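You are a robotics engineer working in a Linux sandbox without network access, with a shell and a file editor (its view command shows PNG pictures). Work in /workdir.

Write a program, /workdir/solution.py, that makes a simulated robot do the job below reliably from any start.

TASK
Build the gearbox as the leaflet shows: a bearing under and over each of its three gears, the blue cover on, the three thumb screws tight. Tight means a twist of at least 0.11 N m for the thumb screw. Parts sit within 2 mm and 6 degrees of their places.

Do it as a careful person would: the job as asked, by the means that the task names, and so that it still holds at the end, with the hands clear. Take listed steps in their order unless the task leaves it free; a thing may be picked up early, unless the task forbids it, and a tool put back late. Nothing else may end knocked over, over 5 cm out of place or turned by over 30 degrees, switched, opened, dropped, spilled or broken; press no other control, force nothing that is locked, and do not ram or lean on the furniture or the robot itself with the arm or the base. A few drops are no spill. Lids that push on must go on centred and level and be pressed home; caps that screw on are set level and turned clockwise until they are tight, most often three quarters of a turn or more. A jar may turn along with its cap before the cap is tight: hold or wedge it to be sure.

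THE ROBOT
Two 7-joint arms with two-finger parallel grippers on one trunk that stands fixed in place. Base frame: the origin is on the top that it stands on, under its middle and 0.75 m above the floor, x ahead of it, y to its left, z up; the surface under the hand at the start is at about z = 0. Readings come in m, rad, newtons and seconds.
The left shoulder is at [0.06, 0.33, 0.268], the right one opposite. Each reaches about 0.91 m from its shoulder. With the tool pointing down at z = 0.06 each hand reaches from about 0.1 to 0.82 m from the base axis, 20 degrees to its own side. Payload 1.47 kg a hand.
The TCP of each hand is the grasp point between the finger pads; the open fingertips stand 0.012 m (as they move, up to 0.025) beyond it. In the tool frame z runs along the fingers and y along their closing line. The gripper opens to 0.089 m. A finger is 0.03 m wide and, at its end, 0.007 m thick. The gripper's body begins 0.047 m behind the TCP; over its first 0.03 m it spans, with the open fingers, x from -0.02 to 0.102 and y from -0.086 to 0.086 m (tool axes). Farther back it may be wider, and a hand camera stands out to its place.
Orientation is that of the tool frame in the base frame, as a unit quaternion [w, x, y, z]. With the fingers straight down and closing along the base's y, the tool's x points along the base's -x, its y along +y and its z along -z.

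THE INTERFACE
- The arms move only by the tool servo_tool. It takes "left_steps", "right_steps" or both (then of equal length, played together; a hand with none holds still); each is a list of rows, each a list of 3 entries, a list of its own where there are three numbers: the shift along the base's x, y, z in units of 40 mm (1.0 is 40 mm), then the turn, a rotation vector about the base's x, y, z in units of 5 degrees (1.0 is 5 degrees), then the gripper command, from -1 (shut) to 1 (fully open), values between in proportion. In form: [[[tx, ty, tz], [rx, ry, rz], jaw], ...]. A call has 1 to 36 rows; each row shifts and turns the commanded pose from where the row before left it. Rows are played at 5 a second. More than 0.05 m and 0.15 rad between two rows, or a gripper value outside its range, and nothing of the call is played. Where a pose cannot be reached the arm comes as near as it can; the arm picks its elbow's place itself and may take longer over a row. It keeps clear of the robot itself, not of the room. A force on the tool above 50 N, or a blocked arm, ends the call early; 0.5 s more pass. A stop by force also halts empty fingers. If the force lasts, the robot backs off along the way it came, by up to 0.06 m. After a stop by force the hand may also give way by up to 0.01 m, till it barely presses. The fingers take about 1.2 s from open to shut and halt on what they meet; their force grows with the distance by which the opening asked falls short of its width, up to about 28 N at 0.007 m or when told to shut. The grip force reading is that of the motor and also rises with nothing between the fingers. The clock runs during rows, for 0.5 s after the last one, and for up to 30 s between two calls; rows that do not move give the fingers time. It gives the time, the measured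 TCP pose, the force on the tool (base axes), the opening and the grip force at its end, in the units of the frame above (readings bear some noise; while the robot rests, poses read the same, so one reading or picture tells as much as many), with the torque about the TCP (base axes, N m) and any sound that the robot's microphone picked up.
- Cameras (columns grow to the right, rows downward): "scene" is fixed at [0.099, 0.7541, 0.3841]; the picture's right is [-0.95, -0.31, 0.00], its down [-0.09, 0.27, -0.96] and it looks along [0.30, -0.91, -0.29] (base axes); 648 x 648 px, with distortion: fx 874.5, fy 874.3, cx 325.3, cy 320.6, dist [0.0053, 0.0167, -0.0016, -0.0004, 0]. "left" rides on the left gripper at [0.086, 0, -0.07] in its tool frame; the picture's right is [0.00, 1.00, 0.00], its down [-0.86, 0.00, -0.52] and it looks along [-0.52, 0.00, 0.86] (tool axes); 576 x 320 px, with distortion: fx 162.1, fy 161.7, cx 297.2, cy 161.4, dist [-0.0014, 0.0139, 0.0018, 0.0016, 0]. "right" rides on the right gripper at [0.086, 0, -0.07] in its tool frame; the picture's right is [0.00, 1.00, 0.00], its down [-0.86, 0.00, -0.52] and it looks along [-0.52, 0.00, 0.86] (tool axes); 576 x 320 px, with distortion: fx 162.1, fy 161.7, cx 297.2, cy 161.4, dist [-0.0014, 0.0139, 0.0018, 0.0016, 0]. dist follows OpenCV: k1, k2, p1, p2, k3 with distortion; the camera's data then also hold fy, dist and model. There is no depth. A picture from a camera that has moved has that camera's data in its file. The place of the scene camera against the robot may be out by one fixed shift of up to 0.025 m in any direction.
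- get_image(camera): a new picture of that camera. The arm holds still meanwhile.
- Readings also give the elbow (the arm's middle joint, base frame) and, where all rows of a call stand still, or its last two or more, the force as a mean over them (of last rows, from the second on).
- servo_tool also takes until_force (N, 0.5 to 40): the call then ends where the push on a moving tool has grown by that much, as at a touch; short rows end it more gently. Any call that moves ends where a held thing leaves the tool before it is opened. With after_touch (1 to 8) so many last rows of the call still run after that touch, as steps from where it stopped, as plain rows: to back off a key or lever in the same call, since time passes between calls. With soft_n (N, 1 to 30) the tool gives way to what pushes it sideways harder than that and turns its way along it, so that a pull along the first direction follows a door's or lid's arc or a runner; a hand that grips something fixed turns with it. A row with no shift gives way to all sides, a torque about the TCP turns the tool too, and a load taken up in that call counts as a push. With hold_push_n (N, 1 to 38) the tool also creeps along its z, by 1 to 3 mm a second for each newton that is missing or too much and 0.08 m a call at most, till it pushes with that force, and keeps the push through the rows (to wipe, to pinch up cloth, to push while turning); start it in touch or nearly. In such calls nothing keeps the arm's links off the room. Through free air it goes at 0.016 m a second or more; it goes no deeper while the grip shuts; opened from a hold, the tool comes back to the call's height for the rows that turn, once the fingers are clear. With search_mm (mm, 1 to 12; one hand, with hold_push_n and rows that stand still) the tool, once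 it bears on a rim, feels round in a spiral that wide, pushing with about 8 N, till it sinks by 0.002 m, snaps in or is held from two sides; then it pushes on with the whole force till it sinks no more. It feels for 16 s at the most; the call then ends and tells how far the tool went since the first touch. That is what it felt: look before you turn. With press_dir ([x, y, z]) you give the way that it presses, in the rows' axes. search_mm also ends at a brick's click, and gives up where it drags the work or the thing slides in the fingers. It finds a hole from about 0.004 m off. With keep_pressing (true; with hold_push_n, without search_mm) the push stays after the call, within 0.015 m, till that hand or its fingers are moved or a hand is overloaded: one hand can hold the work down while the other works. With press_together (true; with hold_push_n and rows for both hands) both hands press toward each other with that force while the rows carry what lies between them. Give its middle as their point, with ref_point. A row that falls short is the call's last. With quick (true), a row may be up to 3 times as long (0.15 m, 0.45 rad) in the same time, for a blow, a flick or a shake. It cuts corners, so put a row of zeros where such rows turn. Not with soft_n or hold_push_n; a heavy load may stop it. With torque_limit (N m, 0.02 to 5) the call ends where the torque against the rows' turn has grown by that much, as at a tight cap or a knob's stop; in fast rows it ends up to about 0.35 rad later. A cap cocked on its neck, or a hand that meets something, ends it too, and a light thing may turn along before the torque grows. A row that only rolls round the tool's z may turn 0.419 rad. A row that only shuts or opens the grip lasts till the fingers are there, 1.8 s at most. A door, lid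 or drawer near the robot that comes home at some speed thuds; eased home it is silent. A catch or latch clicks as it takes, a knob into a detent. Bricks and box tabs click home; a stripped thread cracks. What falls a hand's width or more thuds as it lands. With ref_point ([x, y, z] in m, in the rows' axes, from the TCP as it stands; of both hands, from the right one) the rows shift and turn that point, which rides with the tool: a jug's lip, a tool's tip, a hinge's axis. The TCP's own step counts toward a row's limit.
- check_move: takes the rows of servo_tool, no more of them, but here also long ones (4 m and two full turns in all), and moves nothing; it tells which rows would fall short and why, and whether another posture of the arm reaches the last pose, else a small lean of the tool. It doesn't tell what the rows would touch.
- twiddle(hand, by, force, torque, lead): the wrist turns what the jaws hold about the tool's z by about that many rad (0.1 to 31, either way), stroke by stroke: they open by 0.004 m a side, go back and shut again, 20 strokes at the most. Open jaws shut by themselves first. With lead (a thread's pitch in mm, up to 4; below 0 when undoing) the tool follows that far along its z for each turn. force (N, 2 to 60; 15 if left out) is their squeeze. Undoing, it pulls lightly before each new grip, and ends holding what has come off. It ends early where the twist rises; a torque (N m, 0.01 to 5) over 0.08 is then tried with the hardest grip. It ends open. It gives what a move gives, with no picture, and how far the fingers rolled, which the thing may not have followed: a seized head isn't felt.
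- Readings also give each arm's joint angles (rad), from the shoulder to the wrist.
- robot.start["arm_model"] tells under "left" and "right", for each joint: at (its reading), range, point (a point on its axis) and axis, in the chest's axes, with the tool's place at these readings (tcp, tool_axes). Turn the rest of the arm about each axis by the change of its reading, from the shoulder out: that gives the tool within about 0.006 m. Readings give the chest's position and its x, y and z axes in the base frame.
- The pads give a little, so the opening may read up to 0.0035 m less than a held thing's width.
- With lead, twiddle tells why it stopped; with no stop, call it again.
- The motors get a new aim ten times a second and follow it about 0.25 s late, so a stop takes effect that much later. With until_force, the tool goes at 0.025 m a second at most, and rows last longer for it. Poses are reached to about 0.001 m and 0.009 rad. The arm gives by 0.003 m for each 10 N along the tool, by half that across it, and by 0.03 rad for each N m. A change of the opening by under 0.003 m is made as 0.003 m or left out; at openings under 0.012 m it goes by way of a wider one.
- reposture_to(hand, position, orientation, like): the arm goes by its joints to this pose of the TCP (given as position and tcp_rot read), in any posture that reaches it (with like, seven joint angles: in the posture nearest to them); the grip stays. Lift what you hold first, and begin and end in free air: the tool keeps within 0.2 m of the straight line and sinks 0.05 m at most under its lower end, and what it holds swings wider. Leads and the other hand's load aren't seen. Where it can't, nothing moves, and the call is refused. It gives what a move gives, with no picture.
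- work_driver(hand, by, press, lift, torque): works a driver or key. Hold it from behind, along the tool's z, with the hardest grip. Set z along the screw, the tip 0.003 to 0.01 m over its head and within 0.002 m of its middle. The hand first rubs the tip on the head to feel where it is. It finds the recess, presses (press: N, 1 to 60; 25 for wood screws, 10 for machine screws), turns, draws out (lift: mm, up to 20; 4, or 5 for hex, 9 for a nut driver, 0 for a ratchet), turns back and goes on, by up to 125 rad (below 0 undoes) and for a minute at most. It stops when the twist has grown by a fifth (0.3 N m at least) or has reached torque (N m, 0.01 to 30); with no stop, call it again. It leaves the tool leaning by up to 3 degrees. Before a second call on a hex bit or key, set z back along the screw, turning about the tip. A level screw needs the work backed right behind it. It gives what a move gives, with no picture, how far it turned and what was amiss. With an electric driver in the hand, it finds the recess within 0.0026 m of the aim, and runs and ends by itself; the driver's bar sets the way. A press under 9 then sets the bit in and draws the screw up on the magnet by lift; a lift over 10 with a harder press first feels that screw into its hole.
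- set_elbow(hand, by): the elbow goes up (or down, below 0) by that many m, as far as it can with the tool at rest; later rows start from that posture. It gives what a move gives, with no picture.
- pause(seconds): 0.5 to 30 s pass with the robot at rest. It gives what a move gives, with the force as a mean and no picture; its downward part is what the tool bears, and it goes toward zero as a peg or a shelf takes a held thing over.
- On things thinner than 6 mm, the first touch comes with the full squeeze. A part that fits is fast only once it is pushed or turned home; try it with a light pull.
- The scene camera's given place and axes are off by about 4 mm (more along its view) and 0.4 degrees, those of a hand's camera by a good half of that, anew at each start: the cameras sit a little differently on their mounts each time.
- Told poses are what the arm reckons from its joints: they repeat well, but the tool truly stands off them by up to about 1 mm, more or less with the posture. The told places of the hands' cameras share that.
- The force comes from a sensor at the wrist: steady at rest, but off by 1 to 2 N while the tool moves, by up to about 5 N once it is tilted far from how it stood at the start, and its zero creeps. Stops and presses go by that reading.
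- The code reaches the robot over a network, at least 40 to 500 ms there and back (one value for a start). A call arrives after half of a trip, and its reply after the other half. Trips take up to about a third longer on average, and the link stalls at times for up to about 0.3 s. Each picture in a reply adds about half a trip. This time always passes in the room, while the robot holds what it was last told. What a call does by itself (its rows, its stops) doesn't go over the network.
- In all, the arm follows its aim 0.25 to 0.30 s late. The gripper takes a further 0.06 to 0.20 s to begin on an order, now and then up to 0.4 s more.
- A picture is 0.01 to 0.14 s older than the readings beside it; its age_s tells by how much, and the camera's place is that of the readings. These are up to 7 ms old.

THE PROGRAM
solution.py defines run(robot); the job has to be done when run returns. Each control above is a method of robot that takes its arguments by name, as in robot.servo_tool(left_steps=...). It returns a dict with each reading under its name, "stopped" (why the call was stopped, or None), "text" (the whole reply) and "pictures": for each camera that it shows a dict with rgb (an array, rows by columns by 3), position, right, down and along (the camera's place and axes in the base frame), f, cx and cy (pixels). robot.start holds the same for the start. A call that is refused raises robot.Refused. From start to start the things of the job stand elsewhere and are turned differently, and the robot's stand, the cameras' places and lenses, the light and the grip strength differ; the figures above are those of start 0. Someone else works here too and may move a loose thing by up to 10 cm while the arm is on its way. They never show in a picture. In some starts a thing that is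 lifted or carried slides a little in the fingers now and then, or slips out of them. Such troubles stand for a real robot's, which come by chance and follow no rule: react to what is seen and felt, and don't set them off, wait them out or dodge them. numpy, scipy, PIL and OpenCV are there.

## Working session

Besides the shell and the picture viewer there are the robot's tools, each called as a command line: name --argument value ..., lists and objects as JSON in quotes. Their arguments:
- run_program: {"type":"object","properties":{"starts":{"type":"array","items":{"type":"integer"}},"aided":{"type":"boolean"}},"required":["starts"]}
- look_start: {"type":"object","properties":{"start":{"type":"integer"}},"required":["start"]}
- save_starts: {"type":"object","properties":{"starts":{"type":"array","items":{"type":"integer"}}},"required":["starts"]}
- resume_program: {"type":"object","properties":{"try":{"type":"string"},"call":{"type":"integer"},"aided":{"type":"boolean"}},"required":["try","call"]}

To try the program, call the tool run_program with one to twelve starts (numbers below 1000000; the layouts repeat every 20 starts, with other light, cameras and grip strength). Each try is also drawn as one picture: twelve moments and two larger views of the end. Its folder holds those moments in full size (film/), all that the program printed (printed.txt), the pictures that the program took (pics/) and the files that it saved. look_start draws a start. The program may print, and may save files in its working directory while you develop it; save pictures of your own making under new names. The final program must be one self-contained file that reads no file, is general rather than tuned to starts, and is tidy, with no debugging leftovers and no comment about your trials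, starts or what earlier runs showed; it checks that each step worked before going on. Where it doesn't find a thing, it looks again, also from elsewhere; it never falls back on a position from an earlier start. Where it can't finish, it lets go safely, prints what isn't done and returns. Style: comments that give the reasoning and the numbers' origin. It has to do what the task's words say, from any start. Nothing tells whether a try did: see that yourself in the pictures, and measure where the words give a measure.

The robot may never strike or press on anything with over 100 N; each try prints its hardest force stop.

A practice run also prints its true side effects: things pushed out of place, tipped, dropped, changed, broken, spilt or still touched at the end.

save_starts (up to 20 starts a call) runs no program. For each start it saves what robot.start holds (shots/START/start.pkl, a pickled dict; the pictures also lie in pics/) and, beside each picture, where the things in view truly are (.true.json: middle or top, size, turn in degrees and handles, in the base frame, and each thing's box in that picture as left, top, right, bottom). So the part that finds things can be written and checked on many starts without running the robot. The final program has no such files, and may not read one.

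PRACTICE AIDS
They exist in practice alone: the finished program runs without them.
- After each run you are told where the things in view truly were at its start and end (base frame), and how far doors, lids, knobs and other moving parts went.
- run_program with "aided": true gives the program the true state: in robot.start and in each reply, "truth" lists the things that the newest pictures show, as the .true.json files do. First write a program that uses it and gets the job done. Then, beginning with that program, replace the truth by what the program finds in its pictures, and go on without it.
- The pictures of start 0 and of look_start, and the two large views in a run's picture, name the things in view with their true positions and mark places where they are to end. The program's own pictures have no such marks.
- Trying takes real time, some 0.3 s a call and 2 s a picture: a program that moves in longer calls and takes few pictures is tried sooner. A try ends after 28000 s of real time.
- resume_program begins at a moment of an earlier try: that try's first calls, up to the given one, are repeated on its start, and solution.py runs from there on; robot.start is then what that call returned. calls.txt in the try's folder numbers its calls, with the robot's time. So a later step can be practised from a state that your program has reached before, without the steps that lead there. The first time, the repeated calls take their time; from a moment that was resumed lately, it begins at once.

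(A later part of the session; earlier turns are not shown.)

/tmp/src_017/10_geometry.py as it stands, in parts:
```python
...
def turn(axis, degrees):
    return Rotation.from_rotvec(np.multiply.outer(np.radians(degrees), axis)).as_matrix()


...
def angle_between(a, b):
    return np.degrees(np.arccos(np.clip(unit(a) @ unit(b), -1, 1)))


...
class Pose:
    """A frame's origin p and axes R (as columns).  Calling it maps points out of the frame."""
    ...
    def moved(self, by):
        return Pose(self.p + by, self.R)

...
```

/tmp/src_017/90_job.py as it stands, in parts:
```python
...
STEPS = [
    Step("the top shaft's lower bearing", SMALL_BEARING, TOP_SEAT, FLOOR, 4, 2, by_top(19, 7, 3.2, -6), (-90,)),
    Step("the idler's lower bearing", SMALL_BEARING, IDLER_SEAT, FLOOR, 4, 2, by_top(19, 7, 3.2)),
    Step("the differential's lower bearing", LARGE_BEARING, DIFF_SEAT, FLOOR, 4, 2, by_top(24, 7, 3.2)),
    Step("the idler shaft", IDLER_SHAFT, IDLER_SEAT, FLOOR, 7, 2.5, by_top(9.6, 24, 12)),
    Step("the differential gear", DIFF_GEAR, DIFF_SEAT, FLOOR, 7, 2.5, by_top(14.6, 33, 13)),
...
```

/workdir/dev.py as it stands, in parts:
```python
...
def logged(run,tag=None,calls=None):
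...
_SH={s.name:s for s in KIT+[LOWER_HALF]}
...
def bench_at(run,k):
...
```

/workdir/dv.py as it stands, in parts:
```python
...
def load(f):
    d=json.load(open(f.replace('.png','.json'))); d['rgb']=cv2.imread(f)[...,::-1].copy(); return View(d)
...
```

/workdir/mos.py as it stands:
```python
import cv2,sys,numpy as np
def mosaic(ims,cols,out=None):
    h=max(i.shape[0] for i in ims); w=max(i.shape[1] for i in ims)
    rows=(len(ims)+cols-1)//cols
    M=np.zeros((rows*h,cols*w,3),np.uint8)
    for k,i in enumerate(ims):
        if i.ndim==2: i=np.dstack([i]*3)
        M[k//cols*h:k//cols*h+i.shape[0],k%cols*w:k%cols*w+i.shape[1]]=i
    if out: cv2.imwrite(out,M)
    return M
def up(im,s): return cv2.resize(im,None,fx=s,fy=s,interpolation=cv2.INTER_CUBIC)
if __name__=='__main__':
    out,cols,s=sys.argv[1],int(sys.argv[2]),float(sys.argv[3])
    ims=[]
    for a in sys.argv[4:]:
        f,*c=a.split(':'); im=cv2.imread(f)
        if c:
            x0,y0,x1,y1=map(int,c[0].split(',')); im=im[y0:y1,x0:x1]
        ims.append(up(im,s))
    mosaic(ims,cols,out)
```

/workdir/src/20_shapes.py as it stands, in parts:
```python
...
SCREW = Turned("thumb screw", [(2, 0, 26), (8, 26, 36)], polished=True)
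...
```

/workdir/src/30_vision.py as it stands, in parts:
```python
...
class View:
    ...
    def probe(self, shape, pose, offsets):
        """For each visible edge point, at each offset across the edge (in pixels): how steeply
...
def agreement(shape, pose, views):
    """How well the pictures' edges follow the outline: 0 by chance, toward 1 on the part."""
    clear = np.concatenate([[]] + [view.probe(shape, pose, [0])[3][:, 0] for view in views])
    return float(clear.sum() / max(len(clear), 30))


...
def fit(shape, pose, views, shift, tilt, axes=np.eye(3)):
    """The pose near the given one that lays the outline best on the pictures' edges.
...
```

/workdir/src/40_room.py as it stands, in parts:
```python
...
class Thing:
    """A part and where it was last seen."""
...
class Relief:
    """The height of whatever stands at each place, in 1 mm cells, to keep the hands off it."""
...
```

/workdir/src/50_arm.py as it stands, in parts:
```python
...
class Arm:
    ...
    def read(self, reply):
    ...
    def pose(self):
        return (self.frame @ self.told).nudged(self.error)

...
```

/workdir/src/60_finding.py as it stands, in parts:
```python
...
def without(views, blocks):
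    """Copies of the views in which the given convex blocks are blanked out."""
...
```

```bash
cd /workdir; cat > /tmp/ev_seat.py <<'EOF'
exec(open("/workdir/dev.py").read())
res={}
def behind(views,things):
    c=without(views,[]); r=Relief(things)
    for v in c: v.relief=r
    return c
for run in ['017_start0','017_start8','017_start9','017_start5','017_start7','017_start2','017_start4']:
    L=pickle.load(open(f'runs/{run}/log.pkl','rb'))
    notes=[n for n in L['notes'] if n['k']=='seated']
    for k,n in enumerate(notes):
        try: b=bench_at(run,k)
        except Exception as e: continue
        views=logged(run,calls=n['calls'])
        shape=_SH[n['shape']]; seat=Pose(*n['seat'])
        others=[b.housing]+b.built
        vs=behind(views,others)
        sc=lambda sh,p,vs: agreement(sh,fit(sh,p,vs,0.5,1.0),vs)
        row=[agreement(shape,seat,vs),sc(shape,seat,vs),sum(len(v.probe(shape,seat,[0])[0]) for v in vs)]
        # wrong hypotheses
        row+= [sc(shape,seat.moved(-Z*4),vs), max(sc(shape,seat.moved(d*3),vs) for d in (X,-X,Y,-Y))]
        res.setdefault(k,[]).append(row)
        if k+1<len(STEPS):
            st=STEPS[k+1]; p=b.housing.pose@st.place
            if st.shape is SCREW: p.p[2]=26
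            vs=behind(views,others+[Thing(shape,seat)])
            res.setdefault(('abs',k+1),[]).append(sc(st.shape,p,vs))
for k in range(14):
    r=np.array(res[k]); print(k,STEPS[k].what.ljust(34),'seat',r[:,0].min().round(2),'near',r[:,1].round(2),'n',r[:,2].min(),'| 4 low',r[:,3].max().round(2),'3 aside',r[:,4].max().round(2),'absent',np.max(res.get(('abs',k),[0])).round(2))
EOF
python3 /tmp/ev_seat.py
```

```text
0 the top shaft's lower bearing      seat 0.8 near [0.88 0.85 0.87 0.88 0.79 0.8  0.87] n 168.0 | 4 low 0.83 3 aside 0.87 absent 0
1 the idler's lower bearing          seat 0.78 near [0.83 0.84 0.86 0.89 0.79 0.87] n 168.0 | 4 low 0.83 3 aside 0.87 absent 0.34
2 the differential's lower bearing   seat 0.76 near [0.8  0.78 0.8  0.82 0.77 0.82] n 220.0 | 4 low 0.78 3 aside 0.81 absent 0.37
3 the idler shaft                    seat 0.3 near [0.57 0.62 0.45 0.66 0.46 0.47] n 56.0 | 4 low 0.54 3 aside 0.55 absent 0.32
4 the differential gear              seat 0.87 near [0.89 0.89 0.9  0.9  0.9  0.9 ] n 308.0 | 4 low 0.89 3 aside 0.91 absent 0.4
5 the top shaft                      seat 0.6 near [0.66 0.62 0.66 0.63 0.63 0.62] n 232.0 | 4 low 0.6 3 aside 0.66 absent 0.38
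6 the idler gear                     seat 0.41 near [0.56 0.52 0.46 0.45 0.42] n 195.0 | 4 low 0.53 3 aside 0.53 absent 0.28
7 the idler's upper bearing          seat 0.66 near [0.81 0.75 0.7  0.73 0.66] n 199.0 | 4 low 0.81 3 aside 0.79 absent 0.34
8 the top shaft's upper bearing      seat 0.58 near [0.61 0.73 0.78 0.67] n 157.0 | 4 low 0.71 3 aside 0.74 absent 0.53
9 the differential's upper bearing   seat 0.65 near [0.77 0.69 0.83 0.73] n 204.0 | 4 low 0.84 3 aside 0.8 absent 0.33
10 the cover                          seat 0.74 near [0.77 0.78 0.77 0.78] n 414.0 | 4 low 0.76 3 aside 0.78 absent 0.23
11 thumb screw 1                      seat 0.45 near [0.67 0.49 0.59 0.57] n 84.0 | 4 low 0.62 3 aside 0.66 absent 0.24
12 thumb screw 2                      seat 0.59 near [0.59 0.72 0.83 0.64] n 84.0 | 4 low 0.78 3 aside 0.83 absent 0.19
13 thumb screw 3                      seat 0.64 near [0.73 0.78 0.69] n 84.0 | 4 low 0.73 3 aside 0.77 absent 0.3
```

```bash
cd /workdir; python3 - <<'EOF'
s=open('/tmp/ev_seat.py').read()
s=s.replace("        # wrong hypotheses","""        def off(p):
            f=fit(shape,p,vs,0.5,1.0); return np.linalg.norm(f(shape.middle)-p(shape.middle)),angle_between(f.axis,p.axis)
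        print(k,run[4:],shape.name,np.array(off(seat)),'from 4 low',np.array(off(seat.moved(-Z*4))),'tilted 15',np.array(off(seat@Pose(shape.middle,turn(X,15))@Pose(-shape.middle))))
        continue
        # wrong hypotheses""")
s=s[:s.index('for k in range(14)')]
open('/tmp/ev_seat2.py','w').write(s)
EOF
python3 /tmp/ev_seat2.py | sort -n | awk '{$2="";print}' | cut -c1-110
```

```text
0  small bearing [0.5 0.28] from 4 low [1.18 0.17] tilted 15 [0.77 1.37]
0  small bearing [0.38 0.12] from 4 low [1.27 0.13] tilted 15 [0.73 1.23]
0  small bearing [0.6 0.2] from 4 low [1.79 0.43] tilted 15 [0.43 1.04]
0  small bearing [0.75 0.39] from 4 low [1.83 0.18] tilted 15 [0.75 0.36]
0  small bearing [0.51 0.23] from 4 low [1.27 0.23] tilted 15 [1.32 0.06]
0  small bearing [0.66 0.27] from 4 low [1.79 0.2 ] tilted 15 [0.98 1.16]
0  small bearing [0.3 0.26] from 4 low [1.41 0.1 ] tilted 15 [0.39 0.36]
1  small bearing [0.55 0.07] from 4 low [1.38 0.4 ] tilted 15 [0.91 0.61]
1  small bearing [0.52 0.2 ] from 4 low [1.53 0.25] tilted 15 [0.74 1.25]
1  small bearing [0.52 0.13] from 4 low [1.66 0.14] tilted 15 [0.36 0.78]
1  small bearing [0.78 0.2 ] from 4 low [1.48 0.3 ] tilted 15 [1.33 0.11]
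1  small bearing [0.96 0.45] from 4 low [0.8 0.19] tilted 15 [0.51 0.29]
1  small bearing [0.77 0.38] from 4 low [0.93 0.16] tilted 15 [1.05 1.62]
2  large bearing [0.74 0.41] from 4 low [1.29 0.26] tilted 15 [0.48 0.52]
2  large bearing [0.65 0.85] from 4 low [2.07 0.62] tilted 15 [0.41 0.48]
2  large bearing [0.74 0.44] from 4 low [1.41 0.52] tilted 15 [0.37 1.09]
2  large bearing [0.54 0.25] from 4 low [1.51 0.26] tilted 15 [1.12 0.64]
2  large bearing [0.57 0.84] from 4 low [1.96 0.35] tilted 15 [0.34 0.83]
2  large bearing [0.89 0.58] from 4 low [1.8 0.48] tilted 15 [0.77 0.94]
3  idler shaft [1.26 0.69] from 4 low [1.04 0.73] tilted 15 [0.11 0.16]
3  idler shaft [0.6 0.41] from 4 low [1.05 0.42] tilted 15 [0.78 0.23]
3  idler shaft [0.54 0.69] from 4 low [1.27 0.25] tilted 15 [0.93 0.51]
3  idler shaft [0.98 0.8 ] from 4 low [0.43 0.33] tilted 15 [0.23 0.41]
3  idler shaft [0.69 0.98] from 4 low [1.06 0.48] tilted 15 [0.75 0.34]
3  idler shaft [0.31 0.2 ] from 4 low [0.58 0.21] tilted 15 [0.44 0.39]
4  differential gear [0.69 0.28] from 4 low [2.29 0.69] tilted 15 [0.8 3.71]
4  differential gear [0.31 0.1 ] from 4 low [2.28 0.82] tilted 15 [2.01 1.06]
4  differential gear [0.94 0.57] from 4 low [2.21 1.16] tilted 15 [1.42 3.15]
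4  differential gear [0.74 0.54] from 4 low [2.33 0.77] tilted 15 [0.89 1.52]
4  differential gear [0.32 0.94] from 4 low [2.48 0.27] tilted 15 [1.4 1.28]
4  differential gear [0.64 0.69] from 4 low [1.96 1.59] tilted 15 [1.19 2.72]
5  top shaft [0.31 0.49] from 4 low [0.51 0.58] tilted 15 [0.67 1.01]
5  top shaft [0.61 0.53] from 4 low [0.36 0.37] tilted 15 [1.22 2.35]
5  top shaft [0.7 0.82] from 4 low [0.73 0.99] tilted 15 [0.54 1.57]
5  top shaft [0.39 0.85] from 4 low [0.67 0.77] tilted 15 [1.24 0.68]
5  top shaft [0.26 0.3 ] from 4 low [0.4 1.19] tilted 15 [1.67 1.98]
5  top shaft [0.65 0.82] from 4 low [0.57 0.87] tilted 15 [1.08 1.4 ]
6  idler gear [0.37 0.87] from 4 low [1.48 0.48] tilted 15 [0.33 0.8 ]
6  idler gear [0.49 0.23] from 4 low [1.54 0.21] tilted 15 [0.55 0.57]
6  idler gear [0.54 0.13] from 4 low [1.67 0.37] tilted 15 [0.35 0.32]
6  idler gear [0.72 0.41] from 4 low [1.32 0.5 ] tilted 15 [0.29 0.27]
6  idler gear [0.51 0.11] from 4 low [1.76 0.3 ] tilted 15 [0.69 0.67]
7  small bearing [0.4 0.66] from 4 low [1.55 0.2 ] tilted 15 [0.46 0.62]
7  small bearing [0.43 0.75] from 4 low [1.2 0.22] tilted 15 [0.99 0.41]
7  small bearing [0.58 0.72] from 4 low [0.69 0.11] tilted 15 [0.32 0.72]
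7  small bearing [0.86 0.72] from 4 low [1.48 0.28] tilted 15 [0.74 0.73]
7  small bearing [0.32 0.96] from 4 low [0.56 0.26] tilted 15 [0.68 0.63]
8  small bearing [1.02 0.1 ] from 4 low [1.01 0.36] tilted 15 [1.05 0.11]
8  small bearing [0.91 0.46] from 4 low [2.03 0.39] tilted 15 [0.85 0.46]
8  small bearing [1.09 0.78] from 4 low [0.71 0.14] tilted 15 [0.8 0.27]
8  small bearing [0.32 0.6 ] from 4 low [0.23 0.21] tilted 15 [0.63 0.1 ]
9  large bearing [1.05 0.93] from 4 low [0.8 0.2] tilted 15 [0.97 0.2 ]
9  large bearing [1.57 0.94] from 4 low [0.78 0.21] tilted 15 [0.74 0.73]
9  large bearing [0.75 0.26] from 4 low [0.97 0.3 ] tilted 15 [1.45 0.8 ]
9  large bearing [0.7 0.39] from 4 low [0.93 0.52] tilted 15 [0.72 0.53]
10  cover [0.56 0.54] from 4 low [2.81 1.94] tilted 15 [1.05 2.46]
10  cover [0.37 0.14] from 4 low [3.13 1.92] tilted 15 [0.46 2.23]
10  cover [0.8 0.79] from 4 low [3.15 3.58] tilted 15 [1.21 3.07]
10  cover [0.44 0.13] from 4 low [2.61 1.85] tilted 15 [0.41 3.28]
11  thumb screw [0.8 0.63] from 4 low [1.81 0.82] tilted 15 [1.36 1.58]
11  thumb screw [0.35 0.6 ] from 4 low [1.45 0.8 ] tilted 15 [0.21 0.19]
11  thumb screw [0.85 0.71] from 4 low [0.81 0.54] tilted 15 [0.95 0.69]
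11  thumb screw [0.57 0.75] from 4 low [1.27 0.65] tilted 15 [0.06 0.11]
12  thumb screw [0.65 0.36] from 4 low [1.61 0.73] tilted 15 [0.37 0.43]
12  thumb screw [0.83 1.03] from 4 low [0.94 0.54] tilted 15 [0.31 0.31]
12  thumb screw [0.87 0.71] from 4 low [1.97 0.9 ] tilted 15 [0.35 0.64]
12  thumb screw [0.92 0.59] from 4 low [1.64 1.09] tilted 15 [2.05 2.42]
13  thumb screw [0.49 0.93] from 4 low [1.45 0.54] tilted 15 [1.21 1.16]
13  thumb screw [1.06 1.17] from 4 low [2.31 0.79] tilted 15 [0.56 0.38]
13  thumb screw [0.78 1.16] from 4 low [2.04 0.36] tilted 15 [0.53 0.37]
```

```bash
cd /workdir; grep -h -E "feel|found|gripped|load" runs/017_start9/trace.txt | cut -c1-150 | head -90
```

```text
#82 t183 found the top shaft's lower bearing [ -25.02 -125.06   27.5 ] [0. 0. 1.] 0.76
#93 t208 gripped 18.4 [ 0.13 -0.29 -0.34] [-0.3, 0.1, 0.3]
#96 t214 load small bearing 18.4 [0.72 0.69 0.71] [0.26 0.33 0.39] [-0.67  1.22  1.31] True
#97 t216   feel start [0.09 0.12 6.63] [-0.1, 0.3, 0.0] 18.4
#98 t219   feel down [0.29 0.22 1.03] [-0.3, 0.3, 0.6] 18.4
#112 t244 found the idler's lower bearing [ -84.73 -125.05   27.5 ] [0. 0. 1.] 0.79
#122 t258 gripped 18.7 [-0.26  0.52 -0.95] [-0.2, 0.2, 0.6]
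#125 t263 load small bearing 18.7 [0.6  0.57 0.48] [-0.37 -0.23  0.01] [-0.24 -0.61  1.62] True
#129 t269   feel start [-0.03  0.41  6.12] [-0.3, 0.0, 0.2] 18.7
#130 t271   feel down [0.37 0.61 1.32] [-0.6, -0.1, 1.0] 18.7
#142 t291 found the differential's lower bearing [-84.74 130.01  27.5 ] [0. 0. 1.] 0.78
#151 t303 gripped 23.0 [-0.69  0.6  -0.13] [-0.2, 0.1, 0.2]
#154 t308 load large bearing 23.0 [0.57 0.53 0.55] [ 0.44  0.3  -0.4 ] [-0.95  1.72 -2.57] True
#155 t310   feel start [ 0.23 -0.01  6.77] [-0.3, 0.1, 0.2] 23.0
#156 t312   feel down [ 0.13 -0.21  2.57] [-0.5, 0.0, 0.3] 23.0
#157 t314   feel {'hold_push_n': 5} [ 0.03 -0.11  2.57] [-3.2, -2.8, 7.4] 23.0
#158 t316   feel down [ 0.03 -0.11  0.57] [-0.5, -0.1, 0.8] 23.0
#170 t337 found the idler shaft [ 65.1  166.26  27.85] [ 0. -0.  1.] 0.57
#176 t346 gripped 9.7 [-0.85 -0.22  0.21] [-0.2, 0.0, 0.3]
#179 t352 load idler shaft 9.7 [0.04 0.04 0.14] [ 0.31  0.22 -0.13] [-0.58 -1.4   0.77] True
#183 t358   feel start [-0.55 -0.81  9.58] [-0.4, 0.3, 0.0] 9.7
#184 t361   feel down [-0.15 -0.11 -0.12] [-0.5, 0.1, 0.4] 9.7
#198 t388 found the differential gear [ 21.23 286.31  16.35] [-0.  0.  1.] 0.93
#205 t399 gripped 14.4 [ 0.36  0.17 -0.71] [0.0, -0.2, 0.3]
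#208 t405 load differential gear 14.4 [0.82 0.81 0.81] [ 0.24 -0.09  1.42] [ 0.41 -1.45  4.03] True
#212 t411   feel start [0.55 0.14 9.05] [-0.2, -0.1, -0.1] 14.4
#213 t415   feel down [ 0.56 -0.06  0.45] [0.0, -0.3, 0.6] 14.4
#225 t436 found the top shaft [-161.74   23.06   21.8 ] [-0.  0.  1.] 0.67
#233 t449 gripped 9.7 [-0.03  0.33 -0.3 ] [0.0, -0.2, 0.5]
#236 t455 load top shaft 9.7 [0.14 0.15 0.11] [ 0.46  0.25 -0.07] [ 0.41  0.07 -7.21] True
#240 t461   feel start [ 0.15  0.07 10.06] [-0.3, -0.2, 0.0] 9.7
#241 t463   feel down [0.25 0.37 5.66] [0.1, 0.3, 0.8] 9.7
#242 t464   feel {'hold_push_n': 5} [0.25 0.47 3.16] [-0.1, 0.4, 0.1] 9.7
#243 t466   feel down [0.65 0.27 0.66] [-0.1, 0.0, 0.6] 9.4
#255 t487 found the idler gear [65.91 44.   21.  ] [ 0. -0. -1.] 0.82
#262 t499 gripped 26.6 [ 0.17 -0.28  0.02] [0.0, -0.4, 0.8]
#265 t504 load idler gear 26.6 [0.63 0.6  0.62] [-0.49  0.04  0.52] [-1.7   1.41  1.51] True
#266 t506   feel start [-0.07  0.12 19.41] [-0.1, -0.3, 0.4] 26.6
#267 t512   feel down [ 0.33 -0.17 -0.39] [0.0, -0.4, 1.0] 26.6
#279 t532 found the idler's upper bearing [ -24.9  -174.98   27.5 ] [0. 0. 1.] 0.78
#288 t544 gripped 18.4 [ 0.73 -0.42  0.96] [-0.6, -0.1, 1.0]
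#291 t550 load small bearing 18.4 [0.42 0.44 0.46] [ 0.18  0.11 -0.07] [ 0.67  0.19 -3.72] True
#295 t555   feel start [-0.4  -0.73  9.11] [-0.2, -0.2, 0.4] 18.4
#296 t558   feel down [-0.6   0.06 -0.09] [-0.1, -0.4, 1.4] 18.4
#308 t580 found the top shaft's upper bearing [ -84.98 -175.     27.5 ] [0. 0. 1.] 0.78
#316 t591 gripped 18.4 [ 0.26  0.11 -0.36] [-0.2, -0.1, 0.0]
#319 t596 load small bearing 18.4 [0.39 0.32 0.3 ] [-0.45 -0.24  0.09] [-0.44 -0.41 -0.86] True
#320 t598   feel start [ 0.11  0.17 29.14] [0.0, 0.1, 0.5] 18.4
#321 t606   feel down [ 0.11 -0.03  0.04] [0.0, 0.0, 0.8] 18.4
#334 t629 found the differential's upper bearing [-85.05 190.04  27.5 ] [0. 0. 1.] 0.79
#344 t646 gripped 23.0 [-0.04 -0.71  0.23] [-0.1, -0.1, 0.5]
#347 t651 load large bearing 23.0 [0.56 0.55 0.58] [ 0.12  0.16 -0.05] [-0.16  0.24 -6.48] True
#351 t657   feel start [ 0.44  0.36 18.63] [0.1, 0.1, 0.3] 23.0
#352 t662   feel down [ 0.85 -0.44  0.03] [-0.3, 0.0, 0.8] 23.0
#366 t689 found the cover [  72.03 -163.93   33.5 ] [0. 0. 1.] 0.81
#372 t698 gripped 14.0 [ 0.23 -0.16  0.18] [-0.8, 0.7, 0.3]
#392 t731 found the cover [  71.05 -163.83   33.5 ] [ 0. -0.  1.] 0.8
#398 t740 gripped 14.0 [-0.15 -0.23 -0.29] [-0.8, -0.3, 0.1]
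#401 t746 load cover 14.0 [0.87 0.87 0.87] [ 0.03 -0.09  0.16] [ 0.12 -0.37  0.41] True
#405 t752   feel start [-0.18 -0.27 22.69] [-0.8, -0.1, -0.8] 14.0
#406 t757   feel down [-0.18 -0.37  0.49] [-0.8, 0.1, 0.1] 14.0
#418 t779 found thumb screw 1 [  12.01 -109.89   23.93] [-0.87 -0.49  0.  ] 0.53
#429 t806 gripped 15.5 [ 0.1  -0.   -0.27] [-0.2, 0.2, 0.2]
#432 t812 load thumb screw 15.5 [0.42 0.43 0.43] [ 0.13  0.18 -0.26] [-0.44  0.97 -1.03] True
#436 t818   feel start [-0.64 -0.01 11.83] [-0.1, 0.3, 0.4] 15.5
#437 t822   feel down [-0.04  0.1  -1.57] [0.3, 0.2, 0.3] 15.5
#449 t845 found thumb screw 2 [87.59 99.71 23.93] [-0.5  -0.86  0.  ] 0.58
#458 t858 gripped 15.8 [ 0.    0.08 -0.49] [0.1, 0.3, 0.5]
#462 t870 load thumb screw 15.5 [0.38 0.42 0.42] [ 0.35  0.45 -0.12] [-1.49  2.8   1.36] True
#466 t876   feel start [ 0.04 -0.47 11.55] [0.0, 0.0, 0.3] 15.5
#467 t879   feel down [ 0.84 -0.57 -1.35] [0.1, 0.2, 0.5] 15.5
#483 t917 found thumb screw 3 [-138.59  200.76   23.93] [ 0.87 -0.49 -0.  ] 0.61
#494 t934 gripped 15.5 [0.26 0.19 0.24] [-1.1, 0.4, -0.1]
#497 t943 load thumb screw 15.5 [0.43 0.47 0.49] [-0.22 -0.06 -0.1 ] [-0.56  0.03 -1.62] True
#499 t946   feel start [-0.18  0.16 11.88] [-1.2, 0.4, -0.3] 15.5
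#500 t950   feel down [-0.08 -0.04 -1.92] [-1.1, 0.3, -0.3] 15.5
```

```bash
cd /workdir; for r in 0 8 9; do grep -h -E "twist|screw \[|twiddle" runs/017_start$r/trace.txt | grep -v "load\|seated" | cut -c1-260; echo; done
```

```text
#77 t128 thumb screw [465.28  50.46  23.92] [ 0.38 -0.93  0.  ] 0.57
#77 t128 thumb screw [460.41 137.74  23.94] [-0.96 -0.28 -0.  ] 0.53
#77 t128 thumb screw [302.35 134.37  23.94] [-0.91  0.42 -0.  ] 0.51
#413 t752 take thumb screw [ 0.43 -0.39  0.  ] 0.53 0.61 True
#447 t804 take thumb screw [0.92 1.34 0.  ] 0.49 0.58 True
#466 t834 take thumb screw [-0.1 -0.7  0. ] 0.55 0.67 True
#535 t942 take thumb screw [0.03 0.01 0.  ] 0.6 0.55 True
#555 t978 take thumb screw [-0.16 -0.13  0.  ] 0.57 0.55 True
#575 t1014 screw [-1.5 67.1 25.6] 0.42 True
#586 t1028 twist 0.01 [0.03, 0.03, 0.02] 16.0 28.1 [0.8, 1.6, -1.3]
   #588 twiddle: fingers rolled: 18.5 | strokes: 7
#590 t1100 screw [-1.2  66.97 23.14] 0.43 True
#598 t1111 twist 0.01 [0.04, 0.04, 0.04] 16.0 27.7 [1.6, -1.3, -1.3]
   #600 twiddle: fingers rolled: 18.448 | strokes: 8 | stopped: the twist at the wrist rose to the torque asked for
#602 t1190 screw [-1.24 66.5  21.5 ] 0.42 True
#630 t1219 twist 0.02 [0.14, 0.13, 0.09, 0.13, 0.09, 0.07, 0.11, 0.08, 0.09, 0.15, 0.15, 0.11, 0.11, 0.07, 0.12, 0.12, 0.13, 0.15, 0.15, 0.14, 0.1, 0.07, 0.11, 0.14, 0.14] 15.6 28.2 [3.9, 2.2, -1.6]
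#633 t1224 screw [-31.64 -30.9   28.  ] 0.37 True
#641 t1235 twist 0.01 [0.02, 0.03, 0.03] 15.6 27.8 [0.0, 0.8, -1.1]
   #643 twiddle: fingers rolled: 19.373 | strokes: 7
#646 t1310 screw [-31.51 -30.6   26.17] 0.35 True
#659 t1326 twist 0.0 [0.03, 0.02, 0.02] 16.0 27.8 [0.5, 1.1, -1.6]
   #661 twiddle: fingers rolled: 17.942 | strokes: 8 | stopped: the twist at the wrist rose to the torque asked for
#663 t1403 screw [-31.69 -30.73  23.97] 0.36 True
#688 t1430 twist 0.01 [0.11, 0.13, 0.11, 0.12, 0.1, 0.08, 0.08, 0.1, 0.11, 0.13, 0.14, 0.12, 0.11, 0.07, 0.09, 0.1, 0.13, 0.16] 16.0 28.2 [-3.9, 0.7, 0.0]
#691 t1436 screw [ 35.18 -27.24  26.62] 0.13 True
#699 t1447 twist 0.01 [0.02, 0.03, 0.02] 15.6 27.8 [0.7, -1.0, -1.6]
   #701 twiddle: fingers rolled: 19.199 | strokes: 7
#703 t1520 screw [ 35.66 -27.61  23.74] 0.57 True
#712 t1533 twist 0.0 [0.01, 0.02, 0.01] 16.0 27.9 [-0.4, 1.5, -1.7]
   #714 twiddle: fingers rolled: 17.837 | strokes: 8 | stopped: the twist at the wrist rose to the torque asked for
#716 t1611 screw [ 34.97 -28.94  22.69] 0.53 True
#750 t1646 twist -0.01 [0.11, 0.1, 0.07, 0.07, 0.06, 0.09, 0.12, 0.12, 0.1, 0.09, 0.07, 0.04, 0.08, 0.09, 0.11, 0.1, 0.12, 0.08, 0.08, 0.04, 0.09, 0.09, 0.09, 0.11, 0.09] 16.0 28.0 [-2.3, 1.4, -1.1]

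#77 t122 thumb screw [332.08 330.74  23.93] [ 0.91 -0.42 -0.  ] 0.6
#77 t122 thumb screw [451.5    2.35  23.93] [0.94 0.34 0.  ] 0.58
#77 t122 thumb screw [288.2  141.16  23.94] [-0.92  0.38  0.  ] 0.49
#432 t774 take thumb screw [-0.37  0.63  0.  ] 0.53 0.52 True
#460 t812 take thumb screw [0.17 1.06 0.  ] 0.48 0.45 True
#500 t917 take thumb screw [-0.49 -0.14  0.  ] 0.51 0.5 True
#534 t986 take thumb screw [-0.25  0.05  0.  ] 0.64 0.55 True
#556 t1026 take thumb screw [-0.18  0.61  0.  ] 0.52 0.5 True
#579 t1063 screw [-0.62 67.01 24.23] 0.41 True
#588 t1075 twist 0.0 [0.02, 0.01, 0.02] 16.1 28.4 [-0.1, 0.7, 0.3]
   #590 twiddle: hardest press of base, trunk or arm so far: 48 N | fingers rolled: 19.373 | strokes: 7
#593 t1148 screw [-0.63 66.63 21.7 ] 0.45 True
#601 t1159 twist 0.0 [0.03, 0.03, 0.02] 15.6 27.6 [0.4, 2.9, -0.1]
   #603 twiddle: hardest press of base, trunk or arm so far: 48 N | fingers rolled: 18.064 | strokes: 8 | stopped: the twist at the wrist rose to the torque asked for
#605 t1234 screw [-0.33 66.81 21.5 ] 0.47 True
#616 t1248 twist 0.0 [0.11, 0.06, 0.11, 0.14] 15.6 28.0 [1.7, 0.3, -0.1]
#619 t1252 screw [-33.18 -29.67  26.95] 0.37 True
#625 t1261 twist 0.0 [-0.01, 0.01, 0.01] 16.1 28.0 [0.5, 0.6, 0.2]
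   #627 twiddle: hardest press of base, trunk or arm so far: 48 N | fingers rolled: 19.373 | strokes: 7
#630 t1334 screw [-33.14 -29.68  25.25] 0.43 True
#639 t1346 twist -0.01 [0.0, 0.01, 0.0] 15.6 28.0 [-0.3, 0.0, -0.1]
   #641 twiddle: hardest press of base, trunk or arm so far: 48 N | fingers rolled: 17.628 | strokes: 8 | stopped: the twist at the wrist rose to the torque asked for
#643 t1421 screw [-33.1  -29.48  23.27] 0.44 True
#657 t1437 twist 0.0 [0.12, 0.09, 0.07, 0.13, 0.12, 0.18] 16.1 27.9 [-1.0, -0.1, 0.7]
#660 t1442 screw [ 32.83 -31.26  27.54] 0.6 True
#666 t1451 twist 0.01 [0.02, 0.03, 0.01] 16.1 27.5 [0.2, 0.6, 0.1]
   #668 twiddle: hardest press of base, trunk or arm so far: 48 N | fingers rolled: 18.5 | strokes: 7
#670 t1520 screw [ 32.98 -31.06  24.81] 0.64 True
#679 t1532 twist 0.0 [0.01, 0.01, 0.02] 15.6 28.2 [-0.3, -0.1, 0.3]
   #681 twiddle: hardest press of base, trunk or arm so far: 48 N | fingers rolled: 18.5 | strokes: 7
#683 t1603 screw [ 33.77 -29.71  21.5 ] 0.61 True
#695 t1618 twist -0.01 [0.06, 0.01, 0.09, 0.07, 0.08, 0.13] 16.1 27.8 [-0.1, -0.1, 0.6]

#75 t138 thumb screw [438.27  74.39  23.93] [-0.51 -0.86  0.  ] 0.54
#75 t138 thumb screw [ 361.33 -134.2    23.93] [-0.86 -0.51 -0.  ] 0.51
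#75 t138 thumb screw [210.87 175.61  23.93] [ 0.88 -0.48 -0.  ] 0.51
#425 t798 take thumb screw [-0.6   0.37  0.  ] 0.51 0.53 True
#452 t848 take thumb screw [ 0.09 -0.31  0.  ] 0.57 0.58 True
#486 t921 take thumb screw [0.85 0.56 0.  ] 0.47 0.61 False
#508 t963 screw [ 0.36 66.35 25.23] 0.6 True
#521 t982 twist 0.01 [0.02, 0.04, 0.02] 15.8 27.0 [-0.7, 0.0, 0.0]
   #523 twiddle: fingers rolled: 18.675 | strokes: 7
#525 t1055 screw [-0.09 66.45 23.8 ] 0.58 True
#537 t1072 twist 0.01 [0.01, 0.03, 0.02] 15.8 26.8 [-1.1, 0.5, -0.1]
   #539 twiddle: fingers rolled: 17.785 | strokes: 8 | stopped: the twist at the wrist rose to the torque asked for
#541 t1151 screw [ 0.45 66.01 21.71] 0.54 True
#553 t1168 twist 0.02 [0.1, 0.11, 0.11, 0.11, 0.11, 0.17] 15.5 26.7 [0.2, 0.8, 0.0]
#556 t1173 screw [-33.33 -30.08  25.52] 0.53 True
#562 t1183 twist 0.01 [0.02, 0.03, 0.03] 15.8 26.9 [-0.8, 0.4, 0.2]
   #564 twiddle: fingers rolled: 18.5 | strokes: 7
#566 t1254 screw [-33.08 -30.48  23.49] 0.55 True
#572 t1264 twist 0.01 [0.03, 0.02, 0.02] 15.8 26.3 [-0.6, 0.0, 0.3]
   #574 twiddle: fingers rolled: 18.5 | strokes: 7
#576 t1336 screw [-33.31 -30.4   21.5 ] 0.53 True
#596 t1362 twist 0.01 [0.05, 0.06, -0.01, 0.05, 0.07, 0.06, 0.06, 0.07, 0.11, 0.07, 0.11, 0.12, 0.16] 15.5 27.0 [-0.4, 0.3, 0.5]
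#599 t1368 screw [ 33.03 -31.01  26.13] 0.58 True
#608 t1382 twist 0.01 [0.02, 0.03, 0.02] 15.8 26.9 [-0.7, 0.3, 0.4]
   #610 twiddle: fingers rolled: 18.5 | strokes: 7
#612 t1453 screw [ 32.61 -30.43  23.96] 0.56 True
#618 t1463 twist 0.01 [0.01, 0.02, 0.03] 15.8 27.0 [-0.3, 0.7, 0.1]
   #620 twiddle: fingers rolled: 18.5 | strokes: 7
#622 t1536 screw [ 33.1  -30.71  21.51] 0.49 True
#641 t1561 twist 0.01 [0.03, 0.05, 0.06, 0.09, 0.06, 0.12, 0.09, 0.1, 0.15] 15.5 27.3 [-0.6, 0.6, 0.3]
```

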